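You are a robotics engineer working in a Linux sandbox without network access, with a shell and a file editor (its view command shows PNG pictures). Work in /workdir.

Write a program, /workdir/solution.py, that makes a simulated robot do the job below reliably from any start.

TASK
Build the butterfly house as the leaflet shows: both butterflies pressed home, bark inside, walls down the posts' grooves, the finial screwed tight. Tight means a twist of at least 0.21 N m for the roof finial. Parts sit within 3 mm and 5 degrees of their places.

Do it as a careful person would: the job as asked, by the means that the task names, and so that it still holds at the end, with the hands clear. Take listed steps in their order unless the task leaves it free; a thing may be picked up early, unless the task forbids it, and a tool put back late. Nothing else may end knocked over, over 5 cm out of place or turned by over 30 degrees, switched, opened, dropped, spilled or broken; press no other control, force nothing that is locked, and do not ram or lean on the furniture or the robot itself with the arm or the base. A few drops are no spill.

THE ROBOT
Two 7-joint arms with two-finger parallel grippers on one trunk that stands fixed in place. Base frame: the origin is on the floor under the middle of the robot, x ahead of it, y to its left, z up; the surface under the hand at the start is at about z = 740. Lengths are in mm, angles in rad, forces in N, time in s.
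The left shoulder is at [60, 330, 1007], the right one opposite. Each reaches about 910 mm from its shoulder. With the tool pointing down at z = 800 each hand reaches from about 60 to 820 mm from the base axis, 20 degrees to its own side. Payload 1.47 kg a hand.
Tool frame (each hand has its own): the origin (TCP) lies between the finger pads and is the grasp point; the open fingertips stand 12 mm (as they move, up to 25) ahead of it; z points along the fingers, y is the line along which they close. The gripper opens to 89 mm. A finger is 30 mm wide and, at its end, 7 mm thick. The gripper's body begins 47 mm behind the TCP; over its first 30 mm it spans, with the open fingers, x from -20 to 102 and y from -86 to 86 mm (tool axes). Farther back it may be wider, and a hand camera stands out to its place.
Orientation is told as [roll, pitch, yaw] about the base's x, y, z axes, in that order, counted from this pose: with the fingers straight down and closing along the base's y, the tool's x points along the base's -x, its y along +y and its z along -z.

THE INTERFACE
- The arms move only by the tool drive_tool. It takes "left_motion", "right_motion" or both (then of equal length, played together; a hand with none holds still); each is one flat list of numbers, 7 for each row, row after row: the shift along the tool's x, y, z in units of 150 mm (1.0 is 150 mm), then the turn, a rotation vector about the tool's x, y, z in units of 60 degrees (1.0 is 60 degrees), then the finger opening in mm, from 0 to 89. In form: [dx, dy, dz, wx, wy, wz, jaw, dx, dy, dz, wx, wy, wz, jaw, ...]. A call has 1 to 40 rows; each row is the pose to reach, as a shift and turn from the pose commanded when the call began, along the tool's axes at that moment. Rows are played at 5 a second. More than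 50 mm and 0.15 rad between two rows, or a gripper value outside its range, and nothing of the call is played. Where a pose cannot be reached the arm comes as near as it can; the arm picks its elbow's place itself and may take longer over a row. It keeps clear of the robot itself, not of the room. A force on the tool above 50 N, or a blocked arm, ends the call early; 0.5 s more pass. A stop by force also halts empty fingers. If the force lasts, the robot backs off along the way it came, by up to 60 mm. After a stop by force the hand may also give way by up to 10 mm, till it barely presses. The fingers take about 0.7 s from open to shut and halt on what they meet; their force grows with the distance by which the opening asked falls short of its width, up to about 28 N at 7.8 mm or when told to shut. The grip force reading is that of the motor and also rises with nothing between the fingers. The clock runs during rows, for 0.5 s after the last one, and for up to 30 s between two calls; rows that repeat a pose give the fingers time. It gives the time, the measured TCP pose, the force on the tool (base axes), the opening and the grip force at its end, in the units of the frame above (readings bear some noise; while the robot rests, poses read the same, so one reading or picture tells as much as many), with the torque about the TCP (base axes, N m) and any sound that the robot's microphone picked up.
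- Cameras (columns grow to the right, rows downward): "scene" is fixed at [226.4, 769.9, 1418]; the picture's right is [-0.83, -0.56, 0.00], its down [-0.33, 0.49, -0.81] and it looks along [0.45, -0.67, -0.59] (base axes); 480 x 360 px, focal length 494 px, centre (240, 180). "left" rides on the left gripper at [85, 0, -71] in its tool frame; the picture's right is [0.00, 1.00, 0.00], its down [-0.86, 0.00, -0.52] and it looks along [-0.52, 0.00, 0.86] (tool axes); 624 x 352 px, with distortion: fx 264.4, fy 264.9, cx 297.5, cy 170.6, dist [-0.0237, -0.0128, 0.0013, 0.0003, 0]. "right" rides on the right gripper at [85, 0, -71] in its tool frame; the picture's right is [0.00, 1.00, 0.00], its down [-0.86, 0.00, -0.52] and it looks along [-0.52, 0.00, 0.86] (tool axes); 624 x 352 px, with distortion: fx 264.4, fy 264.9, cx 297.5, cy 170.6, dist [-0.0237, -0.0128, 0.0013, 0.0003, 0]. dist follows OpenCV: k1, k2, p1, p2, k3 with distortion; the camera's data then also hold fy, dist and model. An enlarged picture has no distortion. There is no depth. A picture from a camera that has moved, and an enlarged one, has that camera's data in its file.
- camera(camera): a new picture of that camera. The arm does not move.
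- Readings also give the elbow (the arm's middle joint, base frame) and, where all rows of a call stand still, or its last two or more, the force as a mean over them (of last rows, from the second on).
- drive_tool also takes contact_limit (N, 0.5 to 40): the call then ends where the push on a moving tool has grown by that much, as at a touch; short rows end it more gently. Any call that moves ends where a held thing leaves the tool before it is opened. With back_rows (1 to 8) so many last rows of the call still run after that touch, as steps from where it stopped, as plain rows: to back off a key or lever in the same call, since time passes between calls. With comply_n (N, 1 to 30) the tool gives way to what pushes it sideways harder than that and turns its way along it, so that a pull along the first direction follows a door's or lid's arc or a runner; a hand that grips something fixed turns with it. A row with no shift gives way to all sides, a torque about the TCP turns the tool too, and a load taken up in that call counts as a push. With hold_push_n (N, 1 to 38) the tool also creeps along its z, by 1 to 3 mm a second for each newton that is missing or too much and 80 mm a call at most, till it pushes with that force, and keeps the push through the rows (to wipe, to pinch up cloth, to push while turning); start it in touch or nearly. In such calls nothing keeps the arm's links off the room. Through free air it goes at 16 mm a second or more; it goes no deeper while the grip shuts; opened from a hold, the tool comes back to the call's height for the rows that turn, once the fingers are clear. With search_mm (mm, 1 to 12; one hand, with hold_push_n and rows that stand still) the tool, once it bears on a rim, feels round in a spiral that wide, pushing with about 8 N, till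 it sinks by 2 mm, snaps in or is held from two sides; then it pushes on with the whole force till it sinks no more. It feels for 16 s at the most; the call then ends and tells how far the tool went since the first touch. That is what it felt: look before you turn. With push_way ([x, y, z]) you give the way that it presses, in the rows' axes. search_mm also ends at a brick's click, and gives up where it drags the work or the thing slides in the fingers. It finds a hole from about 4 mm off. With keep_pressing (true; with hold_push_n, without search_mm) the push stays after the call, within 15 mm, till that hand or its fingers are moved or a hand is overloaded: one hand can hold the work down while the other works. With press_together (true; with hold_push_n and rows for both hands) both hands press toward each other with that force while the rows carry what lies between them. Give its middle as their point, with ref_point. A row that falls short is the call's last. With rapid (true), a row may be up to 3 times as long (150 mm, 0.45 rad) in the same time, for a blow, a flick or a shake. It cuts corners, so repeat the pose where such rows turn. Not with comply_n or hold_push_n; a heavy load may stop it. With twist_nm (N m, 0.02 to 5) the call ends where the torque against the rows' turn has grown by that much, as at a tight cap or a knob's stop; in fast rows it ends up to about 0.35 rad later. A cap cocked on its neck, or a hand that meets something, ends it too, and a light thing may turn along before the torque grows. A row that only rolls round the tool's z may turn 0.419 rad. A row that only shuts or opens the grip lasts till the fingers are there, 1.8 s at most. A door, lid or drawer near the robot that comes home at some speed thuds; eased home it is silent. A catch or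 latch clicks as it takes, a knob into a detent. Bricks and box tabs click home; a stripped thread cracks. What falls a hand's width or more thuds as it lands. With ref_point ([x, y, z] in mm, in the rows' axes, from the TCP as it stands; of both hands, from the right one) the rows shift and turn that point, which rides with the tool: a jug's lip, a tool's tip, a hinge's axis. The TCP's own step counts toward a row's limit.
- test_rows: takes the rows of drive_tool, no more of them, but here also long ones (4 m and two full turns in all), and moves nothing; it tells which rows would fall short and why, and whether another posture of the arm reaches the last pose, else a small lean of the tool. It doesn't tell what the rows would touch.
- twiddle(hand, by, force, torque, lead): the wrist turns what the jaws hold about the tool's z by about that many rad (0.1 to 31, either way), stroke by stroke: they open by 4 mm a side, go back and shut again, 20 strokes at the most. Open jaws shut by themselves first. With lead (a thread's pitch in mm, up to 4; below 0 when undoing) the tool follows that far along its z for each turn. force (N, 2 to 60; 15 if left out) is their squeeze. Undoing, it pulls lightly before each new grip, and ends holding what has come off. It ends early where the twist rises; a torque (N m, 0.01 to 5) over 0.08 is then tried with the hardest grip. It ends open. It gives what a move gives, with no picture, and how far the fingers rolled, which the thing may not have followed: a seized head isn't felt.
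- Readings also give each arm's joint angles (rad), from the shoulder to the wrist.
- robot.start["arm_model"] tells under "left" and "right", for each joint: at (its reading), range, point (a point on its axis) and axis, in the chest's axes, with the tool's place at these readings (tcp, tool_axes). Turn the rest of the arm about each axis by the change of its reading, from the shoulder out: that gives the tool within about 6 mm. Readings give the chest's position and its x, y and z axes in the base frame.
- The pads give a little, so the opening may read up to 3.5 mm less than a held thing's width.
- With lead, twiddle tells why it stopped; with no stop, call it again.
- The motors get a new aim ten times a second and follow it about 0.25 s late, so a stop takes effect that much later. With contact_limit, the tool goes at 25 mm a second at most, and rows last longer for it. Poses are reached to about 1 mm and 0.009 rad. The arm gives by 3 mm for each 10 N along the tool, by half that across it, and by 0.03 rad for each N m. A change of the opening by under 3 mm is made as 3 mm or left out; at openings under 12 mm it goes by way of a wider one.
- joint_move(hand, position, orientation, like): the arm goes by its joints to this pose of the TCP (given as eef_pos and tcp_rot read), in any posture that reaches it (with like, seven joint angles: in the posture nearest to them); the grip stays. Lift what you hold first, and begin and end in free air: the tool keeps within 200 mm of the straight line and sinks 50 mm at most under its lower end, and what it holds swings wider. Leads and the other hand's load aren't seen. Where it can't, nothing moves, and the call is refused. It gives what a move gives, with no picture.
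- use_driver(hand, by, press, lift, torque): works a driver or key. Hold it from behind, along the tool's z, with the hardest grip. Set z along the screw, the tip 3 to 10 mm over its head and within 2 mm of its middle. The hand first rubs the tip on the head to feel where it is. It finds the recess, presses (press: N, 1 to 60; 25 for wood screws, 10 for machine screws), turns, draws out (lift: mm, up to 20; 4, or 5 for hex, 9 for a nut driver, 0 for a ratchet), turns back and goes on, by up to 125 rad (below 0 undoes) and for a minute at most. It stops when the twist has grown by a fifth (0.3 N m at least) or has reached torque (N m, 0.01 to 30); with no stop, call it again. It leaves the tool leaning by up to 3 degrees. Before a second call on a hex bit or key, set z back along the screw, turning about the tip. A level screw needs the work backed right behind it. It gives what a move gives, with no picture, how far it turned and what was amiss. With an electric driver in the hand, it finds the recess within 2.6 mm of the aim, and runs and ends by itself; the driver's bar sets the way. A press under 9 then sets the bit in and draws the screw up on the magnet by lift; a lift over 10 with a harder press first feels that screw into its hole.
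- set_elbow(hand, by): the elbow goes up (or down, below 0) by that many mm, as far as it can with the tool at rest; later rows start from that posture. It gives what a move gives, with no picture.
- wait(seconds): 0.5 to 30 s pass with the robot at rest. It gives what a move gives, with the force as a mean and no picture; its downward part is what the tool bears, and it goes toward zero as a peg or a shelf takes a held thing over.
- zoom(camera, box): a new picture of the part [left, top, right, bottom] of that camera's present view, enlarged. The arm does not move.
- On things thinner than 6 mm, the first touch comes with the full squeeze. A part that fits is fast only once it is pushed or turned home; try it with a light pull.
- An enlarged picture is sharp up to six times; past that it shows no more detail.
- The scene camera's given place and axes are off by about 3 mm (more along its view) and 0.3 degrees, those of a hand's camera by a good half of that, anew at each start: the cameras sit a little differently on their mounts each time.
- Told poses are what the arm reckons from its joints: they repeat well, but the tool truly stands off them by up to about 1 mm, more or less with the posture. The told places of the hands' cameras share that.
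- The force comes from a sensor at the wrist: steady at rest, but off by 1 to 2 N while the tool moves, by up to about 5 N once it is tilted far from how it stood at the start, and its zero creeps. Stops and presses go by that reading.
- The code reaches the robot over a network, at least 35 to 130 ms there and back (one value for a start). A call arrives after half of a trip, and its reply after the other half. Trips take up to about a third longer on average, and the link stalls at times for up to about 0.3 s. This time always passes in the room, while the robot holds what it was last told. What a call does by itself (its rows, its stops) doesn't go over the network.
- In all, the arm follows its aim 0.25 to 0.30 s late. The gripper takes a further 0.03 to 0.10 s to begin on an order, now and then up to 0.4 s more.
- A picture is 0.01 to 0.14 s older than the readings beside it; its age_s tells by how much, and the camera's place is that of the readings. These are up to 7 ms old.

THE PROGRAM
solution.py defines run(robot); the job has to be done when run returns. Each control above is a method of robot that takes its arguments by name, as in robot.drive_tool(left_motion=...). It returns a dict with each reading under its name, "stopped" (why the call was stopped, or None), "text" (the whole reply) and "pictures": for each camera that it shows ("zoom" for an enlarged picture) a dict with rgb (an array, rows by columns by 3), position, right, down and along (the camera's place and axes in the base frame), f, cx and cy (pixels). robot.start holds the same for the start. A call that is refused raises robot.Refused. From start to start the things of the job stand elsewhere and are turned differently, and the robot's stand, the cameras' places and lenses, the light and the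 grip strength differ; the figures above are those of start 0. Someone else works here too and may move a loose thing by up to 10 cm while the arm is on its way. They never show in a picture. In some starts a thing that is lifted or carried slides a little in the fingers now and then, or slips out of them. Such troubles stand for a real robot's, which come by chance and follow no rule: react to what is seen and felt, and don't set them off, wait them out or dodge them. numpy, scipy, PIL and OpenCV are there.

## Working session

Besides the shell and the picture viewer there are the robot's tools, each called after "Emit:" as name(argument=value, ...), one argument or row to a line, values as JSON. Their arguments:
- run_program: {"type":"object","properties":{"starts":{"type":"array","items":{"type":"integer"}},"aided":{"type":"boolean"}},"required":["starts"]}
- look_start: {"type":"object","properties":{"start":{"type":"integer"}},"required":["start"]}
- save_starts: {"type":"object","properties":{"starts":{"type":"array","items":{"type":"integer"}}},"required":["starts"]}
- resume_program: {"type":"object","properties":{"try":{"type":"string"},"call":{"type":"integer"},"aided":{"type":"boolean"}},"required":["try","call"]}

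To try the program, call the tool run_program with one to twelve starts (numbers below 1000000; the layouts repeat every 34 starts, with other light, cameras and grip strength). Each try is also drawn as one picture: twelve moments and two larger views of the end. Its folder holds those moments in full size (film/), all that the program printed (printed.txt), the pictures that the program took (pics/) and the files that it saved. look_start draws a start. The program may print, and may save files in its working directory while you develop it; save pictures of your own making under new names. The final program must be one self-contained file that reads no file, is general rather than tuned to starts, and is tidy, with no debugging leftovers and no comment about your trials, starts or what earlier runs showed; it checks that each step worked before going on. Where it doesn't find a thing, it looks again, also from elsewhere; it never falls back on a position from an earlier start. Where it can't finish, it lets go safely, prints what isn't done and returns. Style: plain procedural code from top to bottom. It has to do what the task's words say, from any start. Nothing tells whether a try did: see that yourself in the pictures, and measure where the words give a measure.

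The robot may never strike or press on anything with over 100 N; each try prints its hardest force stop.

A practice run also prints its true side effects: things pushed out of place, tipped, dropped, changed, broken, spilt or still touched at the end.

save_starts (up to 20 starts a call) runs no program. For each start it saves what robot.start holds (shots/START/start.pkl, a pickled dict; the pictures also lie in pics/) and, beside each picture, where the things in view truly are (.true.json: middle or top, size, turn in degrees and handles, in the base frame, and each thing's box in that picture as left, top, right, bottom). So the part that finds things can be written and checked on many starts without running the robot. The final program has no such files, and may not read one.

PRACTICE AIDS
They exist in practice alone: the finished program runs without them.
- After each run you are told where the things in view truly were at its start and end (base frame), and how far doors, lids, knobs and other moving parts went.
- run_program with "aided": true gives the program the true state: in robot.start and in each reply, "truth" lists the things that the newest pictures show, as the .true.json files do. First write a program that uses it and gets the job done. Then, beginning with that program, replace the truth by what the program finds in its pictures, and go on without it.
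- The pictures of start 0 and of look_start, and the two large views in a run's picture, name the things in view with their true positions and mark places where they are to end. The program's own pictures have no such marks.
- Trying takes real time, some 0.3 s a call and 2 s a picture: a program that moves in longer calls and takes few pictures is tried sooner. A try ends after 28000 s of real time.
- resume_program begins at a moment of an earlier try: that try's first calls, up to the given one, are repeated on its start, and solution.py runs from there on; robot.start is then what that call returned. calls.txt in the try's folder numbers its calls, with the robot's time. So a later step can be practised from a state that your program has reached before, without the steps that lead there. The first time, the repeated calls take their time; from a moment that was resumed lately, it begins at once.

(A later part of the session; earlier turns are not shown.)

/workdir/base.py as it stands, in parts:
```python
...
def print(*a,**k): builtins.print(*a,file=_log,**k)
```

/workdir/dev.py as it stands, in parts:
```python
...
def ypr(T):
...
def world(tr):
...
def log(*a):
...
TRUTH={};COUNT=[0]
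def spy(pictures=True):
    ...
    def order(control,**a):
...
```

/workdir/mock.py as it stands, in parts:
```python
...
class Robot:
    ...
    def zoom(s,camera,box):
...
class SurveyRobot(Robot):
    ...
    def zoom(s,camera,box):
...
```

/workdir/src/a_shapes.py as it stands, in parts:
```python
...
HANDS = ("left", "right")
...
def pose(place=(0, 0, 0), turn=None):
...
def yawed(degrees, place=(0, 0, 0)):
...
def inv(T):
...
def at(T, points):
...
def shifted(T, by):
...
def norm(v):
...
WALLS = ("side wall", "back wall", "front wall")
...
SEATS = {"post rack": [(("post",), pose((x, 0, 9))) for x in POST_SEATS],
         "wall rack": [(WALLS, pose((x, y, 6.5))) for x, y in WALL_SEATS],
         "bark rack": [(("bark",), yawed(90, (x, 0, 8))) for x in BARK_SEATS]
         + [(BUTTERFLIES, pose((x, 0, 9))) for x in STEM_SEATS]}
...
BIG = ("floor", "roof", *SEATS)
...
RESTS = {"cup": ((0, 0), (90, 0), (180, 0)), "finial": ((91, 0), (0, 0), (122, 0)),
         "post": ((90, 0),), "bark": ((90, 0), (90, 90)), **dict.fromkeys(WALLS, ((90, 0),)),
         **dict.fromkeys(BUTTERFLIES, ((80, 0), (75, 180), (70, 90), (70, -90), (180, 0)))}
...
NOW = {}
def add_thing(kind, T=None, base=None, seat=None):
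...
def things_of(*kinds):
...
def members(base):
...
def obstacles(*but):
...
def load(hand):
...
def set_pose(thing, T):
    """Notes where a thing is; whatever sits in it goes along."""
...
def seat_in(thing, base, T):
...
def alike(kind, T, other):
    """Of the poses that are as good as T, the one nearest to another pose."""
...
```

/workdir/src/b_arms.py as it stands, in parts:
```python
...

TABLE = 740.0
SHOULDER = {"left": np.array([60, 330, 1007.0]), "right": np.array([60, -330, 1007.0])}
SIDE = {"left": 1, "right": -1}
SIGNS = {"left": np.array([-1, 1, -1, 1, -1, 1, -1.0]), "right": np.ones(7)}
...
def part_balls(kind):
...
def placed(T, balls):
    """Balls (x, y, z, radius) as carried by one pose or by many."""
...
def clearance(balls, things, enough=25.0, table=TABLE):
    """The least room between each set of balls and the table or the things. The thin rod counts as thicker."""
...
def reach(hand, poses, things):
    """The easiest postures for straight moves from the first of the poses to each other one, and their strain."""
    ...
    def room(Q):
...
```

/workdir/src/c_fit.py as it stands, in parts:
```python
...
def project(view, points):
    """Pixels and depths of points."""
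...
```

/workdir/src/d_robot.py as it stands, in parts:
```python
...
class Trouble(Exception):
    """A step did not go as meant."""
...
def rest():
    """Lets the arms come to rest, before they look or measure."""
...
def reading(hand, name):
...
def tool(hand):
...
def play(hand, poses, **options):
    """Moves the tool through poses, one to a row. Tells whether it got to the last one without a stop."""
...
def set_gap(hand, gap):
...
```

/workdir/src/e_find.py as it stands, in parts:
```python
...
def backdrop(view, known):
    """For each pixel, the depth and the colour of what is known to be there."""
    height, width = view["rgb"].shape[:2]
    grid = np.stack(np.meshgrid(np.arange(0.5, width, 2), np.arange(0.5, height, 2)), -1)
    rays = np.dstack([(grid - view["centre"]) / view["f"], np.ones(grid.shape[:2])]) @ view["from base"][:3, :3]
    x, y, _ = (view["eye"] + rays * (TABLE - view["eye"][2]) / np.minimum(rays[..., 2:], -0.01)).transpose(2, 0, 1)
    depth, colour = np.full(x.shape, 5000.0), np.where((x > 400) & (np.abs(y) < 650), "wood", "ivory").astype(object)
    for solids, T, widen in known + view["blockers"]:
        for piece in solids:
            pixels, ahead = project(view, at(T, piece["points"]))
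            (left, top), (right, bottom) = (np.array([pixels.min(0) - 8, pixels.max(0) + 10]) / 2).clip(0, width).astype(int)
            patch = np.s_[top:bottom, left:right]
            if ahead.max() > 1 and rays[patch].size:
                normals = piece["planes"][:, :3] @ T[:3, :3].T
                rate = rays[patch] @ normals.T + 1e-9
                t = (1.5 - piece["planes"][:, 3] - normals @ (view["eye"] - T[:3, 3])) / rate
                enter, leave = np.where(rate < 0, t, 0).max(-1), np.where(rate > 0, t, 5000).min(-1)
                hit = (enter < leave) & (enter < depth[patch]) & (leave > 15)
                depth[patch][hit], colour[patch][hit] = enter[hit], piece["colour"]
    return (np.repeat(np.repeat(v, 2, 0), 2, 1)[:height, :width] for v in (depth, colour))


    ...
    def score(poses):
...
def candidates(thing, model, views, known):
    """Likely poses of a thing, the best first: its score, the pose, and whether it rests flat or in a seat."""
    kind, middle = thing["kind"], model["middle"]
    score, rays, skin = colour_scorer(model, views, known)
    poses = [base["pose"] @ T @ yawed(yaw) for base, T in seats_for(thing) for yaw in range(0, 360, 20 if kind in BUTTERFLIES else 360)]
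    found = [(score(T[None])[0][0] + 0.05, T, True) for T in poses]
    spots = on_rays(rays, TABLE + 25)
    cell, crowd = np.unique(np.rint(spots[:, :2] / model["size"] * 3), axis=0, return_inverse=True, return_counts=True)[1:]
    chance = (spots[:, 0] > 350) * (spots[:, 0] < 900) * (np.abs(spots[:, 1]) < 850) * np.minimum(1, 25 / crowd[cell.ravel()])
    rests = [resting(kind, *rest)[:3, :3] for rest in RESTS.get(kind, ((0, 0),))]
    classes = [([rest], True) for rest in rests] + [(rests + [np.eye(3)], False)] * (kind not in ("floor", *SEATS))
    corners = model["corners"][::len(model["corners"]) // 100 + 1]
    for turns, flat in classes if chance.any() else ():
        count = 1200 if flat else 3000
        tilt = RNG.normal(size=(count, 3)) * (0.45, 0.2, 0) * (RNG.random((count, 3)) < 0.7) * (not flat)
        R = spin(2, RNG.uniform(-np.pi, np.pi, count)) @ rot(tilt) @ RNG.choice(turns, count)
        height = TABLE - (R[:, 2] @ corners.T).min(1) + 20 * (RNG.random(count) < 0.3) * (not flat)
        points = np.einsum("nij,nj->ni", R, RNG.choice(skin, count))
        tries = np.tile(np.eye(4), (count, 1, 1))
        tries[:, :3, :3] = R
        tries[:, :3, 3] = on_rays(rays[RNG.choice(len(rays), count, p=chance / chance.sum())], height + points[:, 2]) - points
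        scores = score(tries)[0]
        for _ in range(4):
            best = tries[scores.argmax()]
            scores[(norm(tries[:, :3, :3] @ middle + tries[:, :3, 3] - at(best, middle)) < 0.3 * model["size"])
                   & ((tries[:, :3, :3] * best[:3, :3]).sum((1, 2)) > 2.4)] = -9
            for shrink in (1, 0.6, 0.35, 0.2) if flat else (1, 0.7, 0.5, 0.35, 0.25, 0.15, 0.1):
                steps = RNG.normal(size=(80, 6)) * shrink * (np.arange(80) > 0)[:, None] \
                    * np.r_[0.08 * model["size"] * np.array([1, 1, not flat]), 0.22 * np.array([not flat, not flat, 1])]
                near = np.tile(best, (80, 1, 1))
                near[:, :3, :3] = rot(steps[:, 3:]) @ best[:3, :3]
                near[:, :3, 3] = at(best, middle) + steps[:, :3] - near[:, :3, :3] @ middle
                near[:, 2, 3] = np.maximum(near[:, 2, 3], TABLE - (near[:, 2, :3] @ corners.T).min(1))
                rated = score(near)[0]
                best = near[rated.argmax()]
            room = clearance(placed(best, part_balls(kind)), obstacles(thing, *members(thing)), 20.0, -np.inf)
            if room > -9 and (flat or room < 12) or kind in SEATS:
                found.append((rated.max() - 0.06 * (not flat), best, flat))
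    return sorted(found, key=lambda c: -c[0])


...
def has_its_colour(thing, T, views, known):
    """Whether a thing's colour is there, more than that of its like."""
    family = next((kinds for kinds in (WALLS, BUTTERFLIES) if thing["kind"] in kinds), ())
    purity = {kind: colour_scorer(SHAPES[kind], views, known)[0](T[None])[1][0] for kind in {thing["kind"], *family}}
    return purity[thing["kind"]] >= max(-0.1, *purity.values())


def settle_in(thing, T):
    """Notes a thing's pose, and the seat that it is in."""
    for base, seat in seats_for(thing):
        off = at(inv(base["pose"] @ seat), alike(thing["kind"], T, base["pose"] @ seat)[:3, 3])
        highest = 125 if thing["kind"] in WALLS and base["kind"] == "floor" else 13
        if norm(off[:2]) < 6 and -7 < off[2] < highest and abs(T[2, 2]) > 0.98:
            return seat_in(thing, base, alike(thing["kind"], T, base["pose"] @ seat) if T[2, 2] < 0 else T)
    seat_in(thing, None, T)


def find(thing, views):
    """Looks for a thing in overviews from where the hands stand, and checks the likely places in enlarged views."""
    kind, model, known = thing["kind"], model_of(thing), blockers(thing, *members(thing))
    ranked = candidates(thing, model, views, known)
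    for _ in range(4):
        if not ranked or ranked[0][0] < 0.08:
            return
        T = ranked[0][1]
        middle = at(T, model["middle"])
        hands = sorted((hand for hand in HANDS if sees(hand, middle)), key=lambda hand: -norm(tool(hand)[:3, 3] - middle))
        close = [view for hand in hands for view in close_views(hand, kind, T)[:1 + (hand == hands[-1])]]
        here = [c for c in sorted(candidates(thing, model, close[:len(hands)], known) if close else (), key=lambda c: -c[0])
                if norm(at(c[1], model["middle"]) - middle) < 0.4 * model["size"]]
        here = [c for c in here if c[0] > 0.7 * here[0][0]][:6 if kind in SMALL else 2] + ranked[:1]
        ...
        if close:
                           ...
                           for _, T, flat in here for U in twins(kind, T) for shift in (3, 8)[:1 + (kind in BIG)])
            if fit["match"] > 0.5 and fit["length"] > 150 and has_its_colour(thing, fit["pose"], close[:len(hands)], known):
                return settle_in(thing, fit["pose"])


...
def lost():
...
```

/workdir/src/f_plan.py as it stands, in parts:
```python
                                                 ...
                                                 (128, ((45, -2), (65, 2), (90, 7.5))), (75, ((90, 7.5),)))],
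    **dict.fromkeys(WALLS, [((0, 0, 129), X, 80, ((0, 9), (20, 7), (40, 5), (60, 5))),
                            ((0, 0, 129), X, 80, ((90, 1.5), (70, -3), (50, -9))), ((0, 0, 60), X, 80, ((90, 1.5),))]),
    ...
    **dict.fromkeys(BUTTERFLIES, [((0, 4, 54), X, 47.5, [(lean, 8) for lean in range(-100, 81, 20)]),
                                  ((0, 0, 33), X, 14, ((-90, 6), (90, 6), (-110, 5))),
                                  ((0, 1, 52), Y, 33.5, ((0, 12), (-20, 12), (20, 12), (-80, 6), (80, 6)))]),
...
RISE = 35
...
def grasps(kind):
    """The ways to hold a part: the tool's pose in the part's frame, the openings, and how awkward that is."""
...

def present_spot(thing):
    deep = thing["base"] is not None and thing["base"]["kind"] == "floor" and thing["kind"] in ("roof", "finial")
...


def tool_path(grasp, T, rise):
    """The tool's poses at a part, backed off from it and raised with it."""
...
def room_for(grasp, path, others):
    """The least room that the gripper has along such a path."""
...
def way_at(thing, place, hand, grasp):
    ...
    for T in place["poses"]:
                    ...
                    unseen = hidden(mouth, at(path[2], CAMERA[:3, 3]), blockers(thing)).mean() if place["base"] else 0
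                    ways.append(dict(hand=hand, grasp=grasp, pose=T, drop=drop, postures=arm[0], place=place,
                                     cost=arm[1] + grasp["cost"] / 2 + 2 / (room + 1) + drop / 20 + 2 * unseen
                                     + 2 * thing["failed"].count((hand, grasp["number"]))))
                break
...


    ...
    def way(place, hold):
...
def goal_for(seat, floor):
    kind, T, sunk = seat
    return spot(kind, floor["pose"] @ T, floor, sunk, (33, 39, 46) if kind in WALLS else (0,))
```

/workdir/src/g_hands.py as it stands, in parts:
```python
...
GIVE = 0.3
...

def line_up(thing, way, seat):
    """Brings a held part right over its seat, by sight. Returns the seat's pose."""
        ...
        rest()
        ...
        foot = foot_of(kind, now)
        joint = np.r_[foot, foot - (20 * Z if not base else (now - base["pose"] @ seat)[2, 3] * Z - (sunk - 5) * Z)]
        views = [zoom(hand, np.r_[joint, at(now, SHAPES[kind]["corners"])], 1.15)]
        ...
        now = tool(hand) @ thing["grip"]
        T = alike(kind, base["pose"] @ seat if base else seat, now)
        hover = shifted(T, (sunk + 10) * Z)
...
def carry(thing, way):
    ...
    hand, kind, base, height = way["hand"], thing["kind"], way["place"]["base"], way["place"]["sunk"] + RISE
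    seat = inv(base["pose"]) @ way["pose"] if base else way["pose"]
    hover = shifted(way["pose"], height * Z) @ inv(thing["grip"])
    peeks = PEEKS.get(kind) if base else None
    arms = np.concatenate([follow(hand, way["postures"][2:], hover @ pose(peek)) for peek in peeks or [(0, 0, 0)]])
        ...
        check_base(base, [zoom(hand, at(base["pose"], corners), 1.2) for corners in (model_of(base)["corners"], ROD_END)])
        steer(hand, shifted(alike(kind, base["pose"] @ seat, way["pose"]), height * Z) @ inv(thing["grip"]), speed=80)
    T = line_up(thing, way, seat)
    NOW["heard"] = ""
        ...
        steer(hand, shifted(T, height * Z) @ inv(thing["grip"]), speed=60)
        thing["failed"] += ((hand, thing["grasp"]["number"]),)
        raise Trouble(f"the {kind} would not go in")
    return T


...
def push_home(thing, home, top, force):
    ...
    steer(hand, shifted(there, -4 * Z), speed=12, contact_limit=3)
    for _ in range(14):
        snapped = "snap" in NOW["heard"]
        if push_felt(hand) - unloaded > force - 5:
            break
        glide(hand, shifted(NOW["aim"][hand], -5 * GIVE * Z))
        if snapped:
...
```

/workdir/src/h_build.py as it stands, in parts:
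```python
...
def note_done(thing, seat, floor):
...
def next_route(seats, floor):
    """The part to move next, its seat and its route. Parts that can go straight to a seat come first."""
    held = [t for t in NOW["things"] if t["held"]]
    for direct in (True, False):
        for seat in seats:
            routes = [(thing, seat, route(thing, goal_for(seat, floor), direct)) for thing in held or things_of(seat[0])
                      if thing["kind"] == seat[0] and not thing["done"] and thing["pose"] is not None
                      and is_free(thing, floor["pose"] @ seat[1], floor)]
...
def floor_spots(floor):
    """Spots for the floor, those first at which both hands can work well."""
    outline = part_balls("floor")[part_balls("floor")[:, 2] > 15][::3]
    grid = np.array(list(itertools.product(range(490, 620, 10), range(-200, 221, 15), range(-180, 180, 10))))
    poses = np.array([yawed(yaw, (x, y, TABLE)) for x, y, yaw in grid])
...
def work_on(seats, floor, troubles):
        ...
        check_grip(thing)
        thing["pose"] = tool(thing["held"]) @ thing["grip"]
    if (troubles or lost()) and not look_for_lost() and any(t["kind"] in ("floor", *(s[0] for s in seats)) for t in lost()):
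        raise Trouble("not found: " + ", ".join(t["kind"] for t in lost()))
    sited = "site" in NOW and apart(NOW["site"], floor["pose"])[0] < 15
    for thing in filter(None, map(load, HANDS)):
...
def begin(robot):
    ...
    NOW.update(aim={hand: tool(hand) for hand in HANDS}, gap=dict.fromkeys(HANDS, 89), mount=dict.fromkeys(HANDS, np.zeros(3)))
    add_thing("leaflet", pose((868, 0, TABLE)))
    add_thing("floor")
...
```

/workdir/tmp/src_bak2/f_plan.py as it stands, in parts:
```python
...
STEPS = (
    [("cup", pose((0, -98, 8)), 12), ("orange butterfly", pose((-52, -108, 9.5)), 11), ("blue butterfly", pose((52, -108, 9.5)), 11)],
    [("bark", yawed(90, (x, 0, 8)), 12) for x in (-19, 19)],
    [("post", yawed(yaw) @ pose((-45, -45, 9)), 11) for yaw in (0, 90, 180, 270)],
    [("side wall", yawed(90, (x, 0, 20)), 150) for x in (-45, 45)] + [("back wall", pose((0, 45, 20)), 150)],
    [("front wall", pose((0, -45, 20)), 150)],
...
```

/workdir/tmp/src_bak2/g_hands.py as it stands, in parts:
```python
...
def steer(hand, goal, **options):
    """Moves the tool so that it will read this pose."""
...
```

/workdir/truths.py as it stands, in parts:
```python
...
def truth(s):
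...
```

```bash
cd /workdir; python - <<'E'
def sub(f,*pairs):
    s=open('src/'+f).read()
    for a,b in zip(pairs[::2],pairs[1::2]):
        assert s.count(a)==1,(f,a,s.count(a));s=s.replace(a,b)
    open('src/'+f,'w').write(s)
open('edit.py','w').write('''def sub(f,*pairs):
    s=open('/workdir/src/'+f).read()
    for a,b in zip(pairs[::2],pairs[1::2]):
        assert s.count(a)==1,(f,a,s.count(a));s=s.replace(a,b)
    open('/workdir/src/'+f,'w').write(s)
''')
sub('a_shapes.py','''"post": ((90, 0),), "bark": ((90, 0), (90, 90)), **dict.fromkeys(WALLS, ((90, 0),)),''','''"post": ((90, 0), (0, 0)), "bark": ((90, 0), (90, 90), (0, 0)), **dict.fromkeys(WALLS, ((90, 0), (0, 0))),''')
sub('e_find.py','np.abs(y) < 650','np.abs(y) < 560',
'''    for solids, T, widen in known + view["blockers"]:
        for piece in solids:
            pixels, ahead = project(view, at(T, piece["points"]))
''','''    depth[x > LEAFLET + 90] = LEAFLET + 90 - view["eye"][0]
    for solids, T, widen in known + view["blockers"]:
        for piece in solids:
            pixels, ahead = project(view, at(T, piece["points"]))
''')
sub('e_find.py','''    depth[x > LEAFLET + 90] = LEAFLET + 90 - view["eye"][0]
''','',
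'(spots[:, 0] < 900)','(spots[:, 0] < LEAFLET - 6)',
'''    corners = model["corners"][::len(model["corners"]) // 100 + 1]
''','''    corners = model["corners"][::len(model["corners"]) // 100 + 1]
    others = obstacles(thing, *members(thing)) * (kind not in SEATS)
''',
'''        scores = score(tries)[0]
''','''        scores = score(tries)[0] - 9 * (clearance(placed(tries, np.r_[middle, 0][None]), others, 1.0, -np.inf) < 0)
''',
'''            room = clearance(placed(best, part_balls(kind)), obstacles(thing, *members(thing)), 20.0, -np.inf)
            if room > -9 and (flat or room < 12) or kind in SEATS:
''','''            room = clearance(placed(best, part_balls(kind)), others, 20.0, -np.inf)
            if room > -9 and (flat or room < 12):
''',
'''    return purity[thing["kind"]] >= max(-0.1, *purity.values())


def settle_in(thing, T):
    """Notes a thing's pose, and the seat that it is in."""
''','''    return purity[thing["kind"]] >= max(0.3 if thing["kind"] == "cup" else -0.1, *purity.values())


def settle_in(thing, T):
    """Notes a thing's pose, and the seat that it is in; unless another thing takes up that room."""
''',
'''    seat_in(thing, None, T)


def find''','''    if thing["kind"] in SEATS or clearance(placed(T, part_balls(thing["kind"])), obstacles(thing, *members(thing), *things_of("leaflet")), 1.0) > -7:
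        seat_in(thing, None, T)


def find''',
'''        if not ranked or ranked[0][0] < 0.08:
''','''        if thing["pose"] is not None or not ranked or ranked[0][0] < 0.08:
''',
'''            if fit["match"] > 0.5 and fit["length"] > 150 and has_its_colour(thing, fit["pose"], close[:len(hands)], known):
                return settle_in(thing, fit["pose"])
''','''            if fit["match"] > (0.5 if kind in BIG else 0.58) and fit["length"] > 150 \\
                    and has_its_colour(thing, fit["pose"], close[:len(hands)], known):
                settle_in(thing, fit["pose"])
''')
sub('b_arms.py','TABLE = 740.0\n','TABLE = 740.0\nLEAFLET = 868.0\n')
sub('f_plan.py','''ways.append(dict(hand=hand, grasp=grasp, pose=T, drop=drop, postures=arm[0], place=place,
                                     cost=arm[1] + grasp["cost"] / 2 + 2 / (room + 1) + drop / 20 + 2 * unseen
                                     + 2 * thing["failed"].count((hand, grasp["number"]))))''',
'''failures = sum(0.6 + 1.5 * (number == grasp["number"]) for used, number in thing["failed"] if used == hand)
                    ways.append(dict(hand=hand, grasp=grasp, pose=T, seat=inv(origin(place["base"])) @ T, drop=drop,
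                                     postures=arm[0], place=place,
                                     cost=arm[1] + grasp["cost"] / 2 + 2 / (room + 1) + drop / 20 + 2 * unseen + failures))''',
'''def present_spot(thing):''','''def origin(base):
    return base["pose"] if base else np.eye(4)


def present_spot(thing):''')
sub('g_hands.py','''    seat = inv(base["pose"]) @ way["pose"] if base else way["pose"]
    hover = shifted(way["pose"], height * Z) @ inv(thing["grip"])
''','''    hover = shifted(origin(base) @ way["seat"], height * Z) @ inv(thing["grip"])
''',
'''steer(hand, shifted(alike(kind, base["pose"] @ seat, way["pose"]), height * Z) @ inv(thing["grip"]), speed=80)
    T = line_up(thing, way, seat)''','''steer(hand, shifted(base["pose"] @ way["seat"], height * Z) @ inv(thing["grip"]), speed=80)
    T = line_up(thing, way)''',
'''        thing["failed"] += ((hand, thing["grasp"]["number"]),)
        raise Trouble(f"the {kind} would not go in")''','''        raise Trouble(f"the {kind} would not go in")''',
'def line_up(thing, way, seat):','def line_up(thing, way):',
'(now - base["pose"] @ seat)[2, 3]','(now - base["pose"] @ way["seat"])[2, 3]',
'T = alike(kind, base["pose"] @ seat if base else seat, now)','T = alike(kind, origin(base) @ way["seat"], now)',
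'''    for _ in range(14):
        snapped''','''    for _ in range(24):
        snapped''','-5 * GIVE * Z','-2 * Z')
sub('h_build.py','''    held = [t for t in NOW["things"] if t["held"]]
''','''    held = [t for t in NOW["things"] if t["held"]]
    if all(seat[0] == "post" for seat in seats):
        seats = sorted(seats, key=lambda seat: -sum(norm((t["pose"] - floor["pose"] @ seat[1])[:3, 3])
                                                    for t in things_of("post") if not t["done"] and t["pose"] is not None))
''',
'''Parts that can go straight to a seat come first."""''','''Parts that can go straight to a seat come first, and the far posts."""''',
'''    outline = part_balls("floor")[part_balls("floor")[:, 2] > 15][::3]
''','''    outline = np.array([(x, y, 12, 0) for x in range(-72, 73, 9) for y in range(-132, 67, 9)
                        if abs(x) == 72 or y in (-132, 66) or x % 36 == (y + 105) % 36 == 0], float)
''',
'''        thing["pose"] = tool(thing["held"]) @ thing["grip"]
''','''        thing["pose"] = tool(thing["held"]) @ thing["grip"]
        if not lost():
            thing["failed"] += ((thing["held"], thing["grasp"]["number"]),)
''','add_thing("leaflet", pose((868, 0, TABLE)))','add_thing("leaflet", pose((LEAFLET, 0, TABLE)))')
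E
sed -i 's/    for k,T,me,mem in r\[.things.\]: add_thing(k,T)/&/' t20.py; python t20.py
cat > t22.py <<'E'
"why a part has no way"
import dev
from dev import *
from truths import truth
s=int(sys.argv[1]);kind=sys.argv[2];world(truth(s))
for t in NOW['things']:
    if t['kind'] in sys.argv[3:]: t['pose']=None
th=things_of(kind)[0];print(ypr(th['pose']),[(t['kind'],ypr(t['pose'])[[0,1,3]].round().tolist()) for t in obstacles(th) if norm((t['pose']-th['pose'])[:2,3])<200])
pl=present_spot(th);others=obstacles(th)
for g in grasps(kind):
    for T in pl['poses']:
        if (T@g['tool'])[2,2]>.2: continue
        p=tool_path(g,T,pl['sunk']+RISE);r=room_for(g,p,others)
        if r>-25:
            c=[room_for(g,p,[o]) for o in others];print(g['number'],g['lean'],g['width'],ypr(p[0])[:3].round(),'room %.1f'%r,others[np.argmin(c)]['kind'],'table' if room_for(g,p,[])<=r else '',[h[0] for h in HANDS if reach(h,p,others)],[h[0] for h in HANDS if reach(h,p,[])])
E
python t22.py 12 "front wall" "side wall" "back wall" post; python t22.py 27 "front wall" "side wall" "back wall" post;python t22.py 27 "blue butterfly"
```

```text
[(0.41, [563, -362, 755, 117, 0, 90], True), (0.41, [570, -343, 755, 27, 0, 90], True), (0.41, [570, -343, 755, 24, 0, 90], True), (0.4, [577, -356, 740, 63, 0, 0], True), (0.4, [576, -357, 768, 165, 0, 180], True)]
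[(0.41, [569, -343, 755, 28, 0, 90], True), (0.41, [565, -365, 755, 125, 0, 90], True), (0.4, [563, -361, 755, 112, 0, 90], True), (0.4, [577, -357, 768, 157, 0, 180], True), (0.4, [576, -356, 768, 102, 0, 180], True)]
[632.  120.  746.5 -75.    0.    0. ] [('wall rack', [669.0, 183.0, -75.0]), ('post rack', [505.0, 170.0, 97.0]), ('floor', [606.0, -46.0, -92.0])]
0 0 80 [632. 120. 882.] room 6.0 wall rack table ['l'] ['l']
0 0 80 [632. 120. 882.] room 6.0 wall rack table ['l'] ['l']
1 20 80 [629. 119. 883.] room 6.0 wall rack table ['l', 'r'] ['l', 'r']
1 20 80 [635. 121. 883.] room 6.0 wall rack table [] []
2 20 80 [629. 119. 883.] room 6.0 wall rack table ['l', 'r'] ['l', 'r']
2 20 80 [635. 121. 883.] room 6.0 wall rack table [] []
3 40 80 [626. 118. 883.] room 6.0 wall rack table ['l', 'r'] ['l', 'r']
3 40 80 [638. 122. 883.] room 6.0 wall rack table [] []
4 40 80 [626. 118. 883.] room 6.0 wall rack table ['l', 'r'] ['l', 'r']
4 40 80 [638. 122. 883.] room 6.0 wall rack table [] []
5 60 80 [623. 118. 881.] room 6.0 wall rack table [] []
5 60 80 [641. 122. 881.] room 6.0 wall rack table [] []
6 60 80 [623. 118. 881.] room 6.0 wall rack table [] []
6 60 80 [641. 122. 881.] room 6.0 wall rack table [] []
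7 90 80 [619. 116. 876.] room 6.0 wall rack table [] []
7 90 80 [645. 124. 876.] room 6.0 wall rack table [] []
8 90 80 [619. 116. 876.] room -2.9 post rack  [] []
8 90 80 [645. 124. 876.] room -2.9 wall rack  [] []
9 70 80 [615. 116. 882.] room 6.0 wall rack table [] []
9 70 80 [649. 124. 882.] room 6.0 wall rack table [] []
10 70 80 [615. 116. 882.] room 6.0 wall rack table [] []
10 70 80 [649. 124. 882.] room 6.0 wall rack table [] []
11 50 80 [614. 115. 891.] room 6.0 wall rack table ['l', 'r'] ['l', 'r']
11 50 80 [650. 125. 891.] room 6.0 wall rack table [] []
12 50 80 [614. 115. 891.] room 6.0 wall rack table ['l'] ['l']
12 50 80 [650. 125. 891.] room 6.0 wall rack table [] []
13 90 80 [619. 116. 806.] room -13.5 post rack  [] []
13 90 80 [645. 124. 806.] room -13.5 wall rack  [] []
[736.  156.  746.5 -98.    0.    0. ] [('wall rack', [795.0, 200.0, -98.0]), ('post rack', [556.0, 241.0, 114.0])]
0 0 80 [736. 156. 882.] room 6.0 wall rack table [] []
0 0 80 [736. 156. 882.] room 6.0 wall rack table [] []
1 20 80 [733. 156. 883.] room 6.0 wall rack table ['l'] ['l']
1 20 80 [739. 156. 883.] room 6.0 wall rack table [] []
2 20 80 [733. 156. 883.] room 6.0 wall rack table ['l'] ['l']
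2 20 80 [739. 156. 883.] room 6.0 wall rack table [] []
3 40 80 [729. 157. 883.] room 6.0 wall rack table ['l'] ['l']
3 40 80 [743. 155. 883.] room 6.0 wall rack table [] []
4 40 80 [729. 157. 883.] room 6.0 wall rack table ['l'] ['l']
4 40 80 [743. 155. 883.] room 6.0 wall rack table [] []
5 60 80 [727. 157. 881.] room 6.0 wall rack table ['r'] ['r']
5 60 80 [745. 155. 881.] room 6.0 wall rack table [] []
6 60 80 [727. 157. 881.] room 6.0 wall rack table ['r'] ['r']
6 60 80 [745. 155. 881.] room -0.6 leaflet  [] []
7 90 80 [722. 158. 876.] room 6.0 wall rack table ['r'] ['r']
8 90 80 [722. 158. 876.] room -2.9 post rack  ['r'] ['r']
9 70 80 [719. 158. 882.] room 6.0 wall rack table ['r'] ['r']
9 70 80 [753. 154. 882.] room -1.0 leaflet  [] []
10 70 80 [719. 158. 882.] room 6.0 wall rack table ['r'] ['r']
10 70 80 [753. 154. 882.] room -17.1 leaflet  [] []
11 50 80 [718. 159. 891.] room 6.0 wall rack table ['r'] ['r']
11 50 80 [754. 153. 891.] room 6.0 wall rack table [] []
12 50 80 [718. 159. 891.] room 6.0 wall rack table ['r'] ['r']
12 50 80 [754. 153. 891.] room 6.0 wall rack table [] []
13 90 80 [722. 158. 806.] room -13.5 post rack  [] ['r']
13 90 80 [750. 154. 806.] room -21.2 leaflet  [] []
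[ 520.02 -368.43  768.69  160.     -0.    103.  ] [('bark rack', [480.0, -244.0, -87.0]), ('bark', [478.0, -203.0, 3.0]), ('roof', [661.0, -261.0, -91.0]), ('cup', [458.0, -403.0, 80.0]), ('finial', [706.0, -412.0, -104.0]), ('orange butterfly', [522.0, -415.0, 57.0])]
0 100 47.5 [ 539. -317.  776.] room -6.5 bark rack  ['r'] ['r']
1 100 47.5 [ 539. -317.  776.] room -6.5 bark rack  ['r'] ['r']
2 80 47.5 [ 540. -313.  775.] room -10.5 bark rack  ['r'] ['r']
3 80 47.5 [ 540. -313.  775.] room -10.5 bark rack  ['r'] ['r']
4 60 47.5 [ 542. -308.  772.] room -8.9 bark rack  ['r'] ['r']
5 60 47.5 [ 542. -308.  772.] room -10.3 bark rack  ['r'] ['r']
6 40 47.5 [ 543. -305.  767.] room -10.7 bark rack  [] ['r']
20 90 14 [ 533. -334.  780.] room -5.6 bark rack  ['r'] ['r']
21 90 14 [ 533. -334.  780.] room -5.6 bark rack  ['r'] ['r']
24 110 14 [ 530. -341.  782.] room -6.1 bark rack  ['r'] ['r']
25 110 14 [ 530. -341.  782.] room -6.1 bark rack  ['r'] ['r']<sys>:0: UserWarning: Gimbal lock detected. Setting third angle to zero since it is not possible to uniquely determine all angles.
<sys>:0: UserWarning: Gimbal lock detected. Setting third angle to zero since it is not possible to uniquely determine all angles.
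```

```bash
cd /workdir; python - <<'E'
from edit import sub
sub('f_plan.py','''((0, 0, 33), X, 14, ((-90, 6), (90, 6), (-110, 5))),''','''((0, 0, 33), X, 14, ((-90, 6), (90, 6), (-110, 5))), ((0, 0, 10), X, 13.4, ((-100, 4), (100, 4))),''')
E
cat > t23.py <<'E'
"why a seat has no way"
import dev
from dev import *
s=int(sys.argv[1]);kind=sys.argv[2];NOW['things']=pickle.load(open(f'tmp/sited{s}.pkl','rb'));fl=things_of('floor')[0]
for step in STEPS:
    seat=[x for x in step if x[0]==kind]
    if seat: break
    for x in step:
        t=[t for t in things_of(x[0]) if not t['done']][0];set_pose(t,fl['pose']@x[1]);note_done(t,x,fl)
th=things_of(kind)[0];pl=goal_for(seat[0],fl);others=obstacles(th);print(ypr(fl['pose']))
for g in grasps(kind):
    for T in pl['poses']:
        if (T@g['tool'])[2,2]>.2: continue
        for d in pl['drops'][::2]:
            p=tool_path(g,shifted(T,d*Z),pl['sunk']+RISE-d);r=room_for(g,p,others)
            if r>-8:
                c=[room_for(g,p,[o]) for o in others];print(g['number'],g['lean'],d,ypr(p[0])[:4].round(),'room %.1f'%r,others[np.argmin(c)]['kind'],[h[0] for h in HANDS if reach(h,p,others)],[h[0] for h in HANDS if reach(h,p,[])],[h[0] for h in HANDS if reach(h,p[:2],[])])
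E
python t23.py 12 "front wall" 2>/dev/null; python t22.py 27 "blue butterfly" "orange butterfly" 2>/dev/null | tail -5
```

```text
[570. -50. 740.  90.   0.   0.]
0 0 33 [615. -50. 928. 180.] room 2.0 post ['r'] ['r'] ['l', 'r']
0 0 46 [615. -50. 941. 180.] room 6.0 wall rack ['r'] ['r'] ['l', 'r']
0 0 33 [615. -50. 928.  -0.] room 2.0 post ['r'] ['r'] ['l', 'r']
0 0 46 [615. -50. 941.  -0.] room 6.0 wall rack ['r'] ['r'] ['l', 'r']
1 20 33 [618. -50. 930. 180.] room -0.0 post [] [] []
1 20 46 [618. -50. 943. 180.] room 6.0 wall rack [] [] []
1 20 46 [612. -50. 943.  -0.] room -7.1 floor ['l', 'r'] ['l', 'r'] ['l', 'r']
2 20 33 [618. -50. 930.  -0.] room -0.0 post [] [] []
2 20 46 [618. -50. 943.  -0.] room 6.0 wall rack [] [] []
2 20 46 [612. -50. 943. 180.] room -4.8 floor ['l', 'r'] ['l', 'r'] ['l', 'r']
3 40 33 [622. -50. 930. 180.] room -1.2 post [] [] []
3 40 46 [622. -50. 943. 180.] room 6.0 wall rack [] [] []
4 40 33 [622. -50. 930.  -0.] room -1.2 post [] [] []
4 40 46 [622. -50. 943.  -0.] room 6.0 wall rack [] [] []
5 60 33 [624. -50. 927. 180.] room -3.9 post [] [] []
5 60 46 [624. -50. 940. 180.] room 6.0 wall rack [] [] []
6 60 33 [624. -50. 927.  -0.] room -3.9 post [] [] []
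6 60 46 [624. -50. 940.  -0.] room 6.0 wall rack [] [] []
7 90 33 [629. -50. 922.   0.] room -5.0 post [] [] []
7 90 46 [629. -50. 935.   0.] room 6.0 wall rack [] [] []
7 90 46 [601. -50. 935. 180.] room -6.9 post [] [] []
8 90 33 [629. -50. 922. 180.] room -5.0 post [] [] []
8 90 46 [629. -50. 935. 180.] room 6.0 wall rack [] [] []
8 90 46 [601. -50. 935.  -0.] room -7.7 back wall [] [] []
9 70 33 [632. -50. 928. 180.] room -0.2 post [] [] []
9 70 46 [632. -50. 941. 180.] room 6.0 wall rack [] [] []
9 70 33 [598. -50. 928.  -0.] room -3.9 floor [] [] []
9 70 46 [598. -50. 941.  -0.] room -3.9 floor [] [] []
10 70 33 [632. -50. 928.  -0.] room -1.1 post [] [] []
10 70 46 [632. -50. 941.  -0.] room 6.0 wall rack [] [] []
10 70 33 [598. -50. 928. 180.] room -4.5 floor [] [] []
10 70 46 [598. -50. 941. 180.] room -4.5 floor [] [] []
11 50 33 [634. -50. 938. 180.] room 6.0 wall rack [] [] []
11 50 46 [634. -50. 951. 180.] room 6.0 wall rack [] [] []
11 50 46 [596. -50. 951.  -0.] room -7.2 floor ['l', 'r'] ['l', 'r'] ['l', 'r']
12 50 33 [634. -50. 938.  -0.] room 6.0 wall rack [] [] []
12 50 46 [634. -50. 951.  -0.] room 6.0 wall rack [] [] []
12 50 46 [596. -50. 951. 180.] room -8.0 floor ['l', 'r'] ['l', 'r'] ['l', 'r']
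21 90 14 [ 533. -334.  780.] room -5.6 bark rack  ['r'] ['r']
24 110 14 [ 530. -341.  782.] room -6.1 bark rack  ['r'] ['r']
25 110 14 [ 530. -341.  782.] room -6.1 bark rack  ['r'] ['r']
26 100 13.4 [ 524. -358.  788.] room 0.8 bark rack  ['r'] ['r']
27 100 13.4 [ 524. -358.  788.] room 0.8 bark rack  ['r'] ['r']
```

```bash
cd /workdir; python - <<'E'
from edit import sub
sub('f_plan.py','((0, 9), (20, 7), (40, 5), (60, 5))','((0, 9), (10, 8), (20, 7), (30, 6), (40, 5), (60, 5))','(33, 39, 46)','(33, 39, 46, 56)')
E
cp solution.py tmp/sol_full.py
cat > solution.py <<'E'
import sys,os,pickle; sys.path.insert(0,'/workdir')
import dev as D
from dev import *
P=yawed(116,(539,76,740))
def tr():
    zoom('right',at(P,[(-30,-30,220),(30,30,280)]));a=[(t['centre'][2],t['yaw']) for t in TRUTH.get('now',[]) if t['name']=='roof finial']
    zoom('left',at(P,SHAPES['floor']['corners']));return a,[t['yaw'] for t in TRUTH.get('now',[]) if 'floor' in t['name']]
def steps(h,n,by,most):
    o=[]
    for i in range(n):
        D.play(h,[NOW['aim'][h]@yawed(by)]);D.rest();m=reading(h,'moment')[2];o.append('%.1f/%.2f'%(ypr(tool(h))[3],m)+('!'+NOW['heard'] if NOW['heard'] else ''))
        if abs(m)>most: break
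    log('STEPS',by,' '.join(o),tr())
def run(robot):
    robot.start['pictures']=pickle.load(open('/workdir/shots/0/start.pkl','rb'))['pictures']
    D.begin(robot);D.spy();h='right';log('BEFORE',tr())
    r=D.order('twiddle',hand=h,by=12,lead=1.0,force=15,torque=.3);NOW['aim'][h]=tool(h)
    log('TWIDDLE',[l for l in r['text'].split('\n') if not l.startswith(('left_','right_','chest','t:'))],tr())
    D.set_gap(h,0);steps(h,14,.8,.55);D.set_gap(h,40);log('OPEN',tr());D.set_gap(h,0);steps(h,20,-.8,.9);D.set_gap(h,40);log('OPEN',tr())
    D.set_gap(h,0);steps(h,30,1.5,.55);D.set_gap(h,40);log('OPEN',tr())
E
rm tmp/sited*; (OMP_NUM_THREADS=1 nohup python t6.py 12 27 $(seq 0 11) $(seq 13 15) > tmp/t6.txt 2>&1 &); (OMP_NUM_THREADS=1 nohup python t6.py $(seq 16 26) $(seq 28 33) > tmp/t6b.txt 2>&1 &)
```

```text
(no output)
```

Emit:
resume_program(
  try="017_start0",
  call=1126,
  aided=true,
)

```text
start 0: the program ran to its end; ended at 1578 s after 155 calls; force stops 0; side effects: none; picture: runs/018_start0/film.png
truly, at the start (base frame, mm): butterfly house floor middle [570.0, 90.0, 862.0], turned 115.0 degrees; grooved corner post middle [531.0, 421.0, 829.0], turned 94.0 degrees; grooved corner post middle [534.0, 371.0, 829.0], turned 94.0 degrees; grooved corner post middle [538.0, 321.0, 829.0], turned -176.0 degrees; grooved corner post middle [541.0, 271.0, 829.0], turned -176.0 degrees; plain back wall middle [828.0, 392.0, 821.0], turned -112.0 degrees; one-slot side wall middle [735.0, 429.0, 821.0], turned -112.0 degrees; one-slot side wall middle [790.0, 295.0, 821.0], turned -112.0 degrees; three-slot front wall middle [697.0, 332.0, 821.0], turned -112.0 degrees; bark strip middle [510.0, -65.0, 810.0], turned -90.0 degrees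; bark strip middle [510.0, -115.0, 810.0], turned -90.0 degrees; butterfly house roof middle [773.0, -149.0, 774.0], turned -22.0 degrees; copper nectar cup middle [440.0, -141.0, 754.0], turned 152.0 degrees; roof finial middle [436.0, -60.0, 754.0], turned -103.0 degrees; orange stem butterfly middle [624.0, -358.0, 752.0], turned -104.0 degrees; blue stem butterfly middle [510.0, -359.0, 752.0], turned -152.0 degrees
truly, at the end (base frame, mm): butterfly house floor middle [571.0, 89.0, 862.0], turned 111.0 degrees; grooved corner post middle [598.0, 51.0, 829.0], turned 110.0 degrees; grooved corner post middle [566.0, 135.0, 829.0], turned -159.0 degrees; grooved corner post middle [513.0, 19.0, 829.0], turned 20.0 degrees; grooved corner post middle [482.0, 104.0, 829.0], turned -70.0 degrees; plain back wall middle [497.0, 61.0, 835.0], turned -69.0 degrees; one-slot side wall middle [555.0, 35.0, 835.0], turned -159.0 degrees; one-slot side wall middle [524.0, 119.0, 835.0], turned -159.0 degrees; three-slot front wall middle [581.0, 94.0, 835.0], turned -69.0 degrees; bark strip middle [533.0, 95.0, 810.0], turned -69.0 degrees; bark strip middle [546.0, 60.0, 810.0], turned -70.0 degrees; butterfly house roof middle [540.0, 77.0, 937.0], turned 20.0 degrees; copper nectar cup middle [632.0, 111.0, 762.0], turned -68.0 degrees; roof finial middle [540.0, 77.0, 992.0], turned 91.0 degrees; orange stem butterfly middle [657.0, 66.0, 779.0], turned 114.0 degrees; blue stem butterfly middle [621.0, 163.0, 779.0], turned 111.0 degrees
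```

```bash
cd /workdir; grep -E "BEFORE|TWIDDLE|STEPS|OPEN|twidd" runs/018_start0/log.txt | cut -c1-700; cat tmp/t6.txt tmp/t6b.txt | cut -c1-150
```

```text
1404.4 BEFORE ([(993.0, 107.0)], [116.0])
1450.2 #3 twidd {'by': 12, 'lead': 1.0, 'force': 15, 'torque': 0.3} r at [538.   77.2 999.5] gap 43.2 f [0.6, 0.7, 0.2] m [-0.11, 0.1, -0.02] the twist at the wrist rose to the torque ask {'fingers rolled': 5.812, 'strokes': 5}
1451.2 TWIDDLE ['fingers rolled: 5.812', 'strokes: 5', 'stopped: the twist at the wrist rose to the torque asked for'] ([(992.0, 102.0)], [114.0])
1477.8 STEPS 0.8 30.3/0.14 29.7/0.20 28.8/0.26 28.0/0.24 27.3/0.28 26.3/0.27 25.7/0.29 24.8/0.28 23.9/0.23 23.4/0.30 22.4/0.29 21.8/0.29 20.8/0.24 20.1/0.28 ([(992.0, 95.0)], [113.0])
1479.9 OPEN ([(992.0, 95.0)], [113.0])
1517.8 STEPS -0.8 20.1/-0.13 20.9/-0.09 21.7/-0.17 22.4/-0.19 23.0/-0.24 23.7/-0.27 24.7/-0.23 25.4/-0.22 26.2/-0.27 26.9/-0.24 27.9/-0.25 28.5/-0.19 29.3/-0.28 30.1/-0.22 30.9/-0.26 31.7/-0.22 32.5/-0.25 33.6/-0.23 34.3/-0.22 35.0/-0.20 ([(992.0, 105.0)], [114.0])
1519.9 OPEN ([(992.0, 106.0)], [114.0])
1576.2 STEPS 1.5 34.6/0.23 32.8/0.22 31.7/0.16 30.1/0.23 28.4/0.28 27.0/0.28 25.6/0.24 24.0/0.22 22.5/0.27 20.8/0.21 19.8/0.25 18.1/0.29 16.5/0.23 14.8/0.26 13.7/0.25 12.1/0.24 10.4/0.22 9.1/0.21 7.5/0.24 5.7/0.19 4.6/0.21 2.8/0.17 1.2/0.09 -0.1/0.10 -1.5/0.14 -3.2/0.14 -5.0/0.10 -6.3/0.11 -7.7/0.11 -9.4/0.09 ([(992.0, 91.0)], [111.0])
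1578.3 OPEN ([(992.0, 91.0)], [111.0])
12 68s [0, 1, 1, 0] [570 -50  90] ['flo'] or:r40>r0 bl:r90>r20>r0 ba:r35 ba:l35 fi:r70>r45>r0
27 178s [2, 1, 1, 1, 1, 1, 1, 2, 2, 1, 1, 1, 1] [530  10  90] ['flo'] or:r60>r0 BLUE BUTTERFLY ba:r35 ba:l35 si:l30 ba:l30 fi:r90>r45>r0
0 20s [0] [540  76 115] [] or:r60>l20 bl:r40>l20 ba:r35 ba:r0>l35 fi:r45>r0
1 38s [3, 0] [600  55 110] ['fin', 'flo'] or:r60>l20 cu:r20>l20 bl:r40>l0 ba:r35 ba:l35 fi:l45>l0
2 26s [3, 0] [560 -80  90] ['flo'] or:r60>r0 bl:r40>r0 ba:r35 ba:l45 si:r70 si:l30 fr:r50 fi:r45>r0
3 20s [0] [528 125  84] [] or:r40>r0 bl:r40>l0 ba:r35 ba:r0>l45 fi:r45>l0
4 48s [1, 0] [530  40  90] ['flo'] or:r80>r20>r0 bl:r40>r20 ba:r35 ba:l35 fi:r60>r45>r0
5 53s [1, 1, 0] [530 100  90] ['flo'] or:r60>r0 bl:r40>r20 ba:r35 ba:l35 si:l40 fr:l20>l10 fi:r70>r45>r0
6 30s [4, 0] [530 -65  90] ['blu', 'flo'] or:r40>r0 ba:r35 ba:r0>l45 fi:r60>r45>r0
7 39s [4, 0] [560 100  90] ['blu', 'flo'] or:r90>r20>r20 ba:r35 ba:l35 fi:l45>r0>l0
8 41s [1, inf, 0] [550  10 -90] ['blu', 'flo'] or:r80>r20>r0 bl:l110>r40>r0 ba:r50 ba:r35 si:l50 fi:l90>l45>l0
9 38s [3, 0] [550  25 -90] ['ora', 'flo'] bl:r60>r0 ba:l35 ba:r35 si:l20>l0 ba:l20>l0 fi:r110>l45>l0
10 20s [0] [532  34 122] [] or:r100>r20>r0 bl:r60>r20 ba:r35 ba:r35 fi:r45>r0
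11 63s [2, 2, 1, 2, 0] [550  55 -90] ['ora', 'flo'] bl:r80>r0 ba:l35 ba:r35 si:l50 ba:l50 fi:l90>l45>l0
13 49s [1, 1, 0] [550  55 -90] ['flo'] or:r20>r0 bl:r20>r0 ba:r50 ba:r35 fi:l45>r30>r0
14 53s [6, 1, 0] [550  10 -90] ['ora', 'flo'] bl:r60>r0 ba:r45 ba:r35 ba:l20>l0 fi:r90>r45>r0
15 23s [0] [ 543  -13 -178] [] or:r90>r20>r0 bl:r60>r0 ba:r45 ba:l35 si:l30 fi:r110>l45>l0
16 50s [1, 1, 0] [550  25 -90] ['flo'] or:r60>r0 bl:l60>r0 ba:l35 ba:r35 ba:l20>l0 fi:r90>r45>r0
17 40s [4, 0] [610 130  90] ['flo'] cu:r0>l0 or:r80>l20 bl:r60>l0 ba:r35 ba:l35 fi:r70>r45>l0
18 39s [1, 0] [530 115  90] ['flo'] or:r40>r0 bl:r60>l20 ba:r35 ba:l45 fi:r90>r45>l0
19 47s [1, 1, 0] [550 145 -90] ['ora', 'flo'] bl:r20>r0 ba:r50 ba:l35 fi:r70>r45>l0
20 39s [3, 0] [550  55 -90] ['flo'] or:r20>r0 bl:r60>r0 ba:r50 ba:r35 fi:r60>r45>r0
21 54s [5, 1, 0] [550 100 -90] ['fin', 'flo'] or:r40>r0 bl:r40>r0 ba:r45 ba:r35 fi:l45>r0>l0
22 32s [2, 0] [530  10  90] ['flo'] or:r40>r0 bl:l80>r20>r0 ba:r35 ba:l35 si:l30 fi:r45>r0
23 39s [0, 0] [530 115  90] ['flo'] or:l20>l0 bl:r40>l0 ba:r35 ba:l35 fi:r60>r45>l0
24 111s [1, 1, 1, 2, 1, 1, 1, 0] [510  85  90] ['flo'] or:r60>l20 bl:r60>r20 ba:r35 ba:r65>l65>l45 fi:r90>r45>r0
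25 37s [0, 0] [550 115 -90] ['flo'] or:r80>r0 bl:r40>r0 ba:l35 ba:r35 ba:l20>l0 fi:r90>r45>l0
26 40s [6, 0] [560  55  90] ['flo'] or:r20>r0 bl:r90>r20>r20 ba:r35 ba:l35 fi:l110>l45>l0
28 36s [1, 0] [530  25  80] ['blu', 'flo'] cu:r45>r0 or:r80>r0 ba:r35 ba:l35 fi:r45>r0
29 37s [1, 0] [530  25  90] ['flo'] or:r20>r0 bl:r60>r20 ba:r35 ba:r0>l35 fi:r60>r45>r0
30 28s [2, 0] [550  25 -90] ['ora', 'flo'] bl:r60>r0 ba:l35 ba:r35 si:l50 fi:r90>r45>r0
31 34s [2, 1, 0] [550  10 -90] ['ora', 'flo'] bl:r80>r0 ba:r45 ba:r35 fi:r45>r0
32 57s [3, inf, 1, inf, 1, inf, 1] [580 115  70] ['flo'] or:r60>r0 bl:r20>l20 ba:l35 BARK fi:r60>l45>l0
33 62s [6, 1, 1, 0] [550 100 -90] ['ora', 'flo'] bl:r20>r0 ba:l35 ba:r35 fi:r110>r45>l0
```

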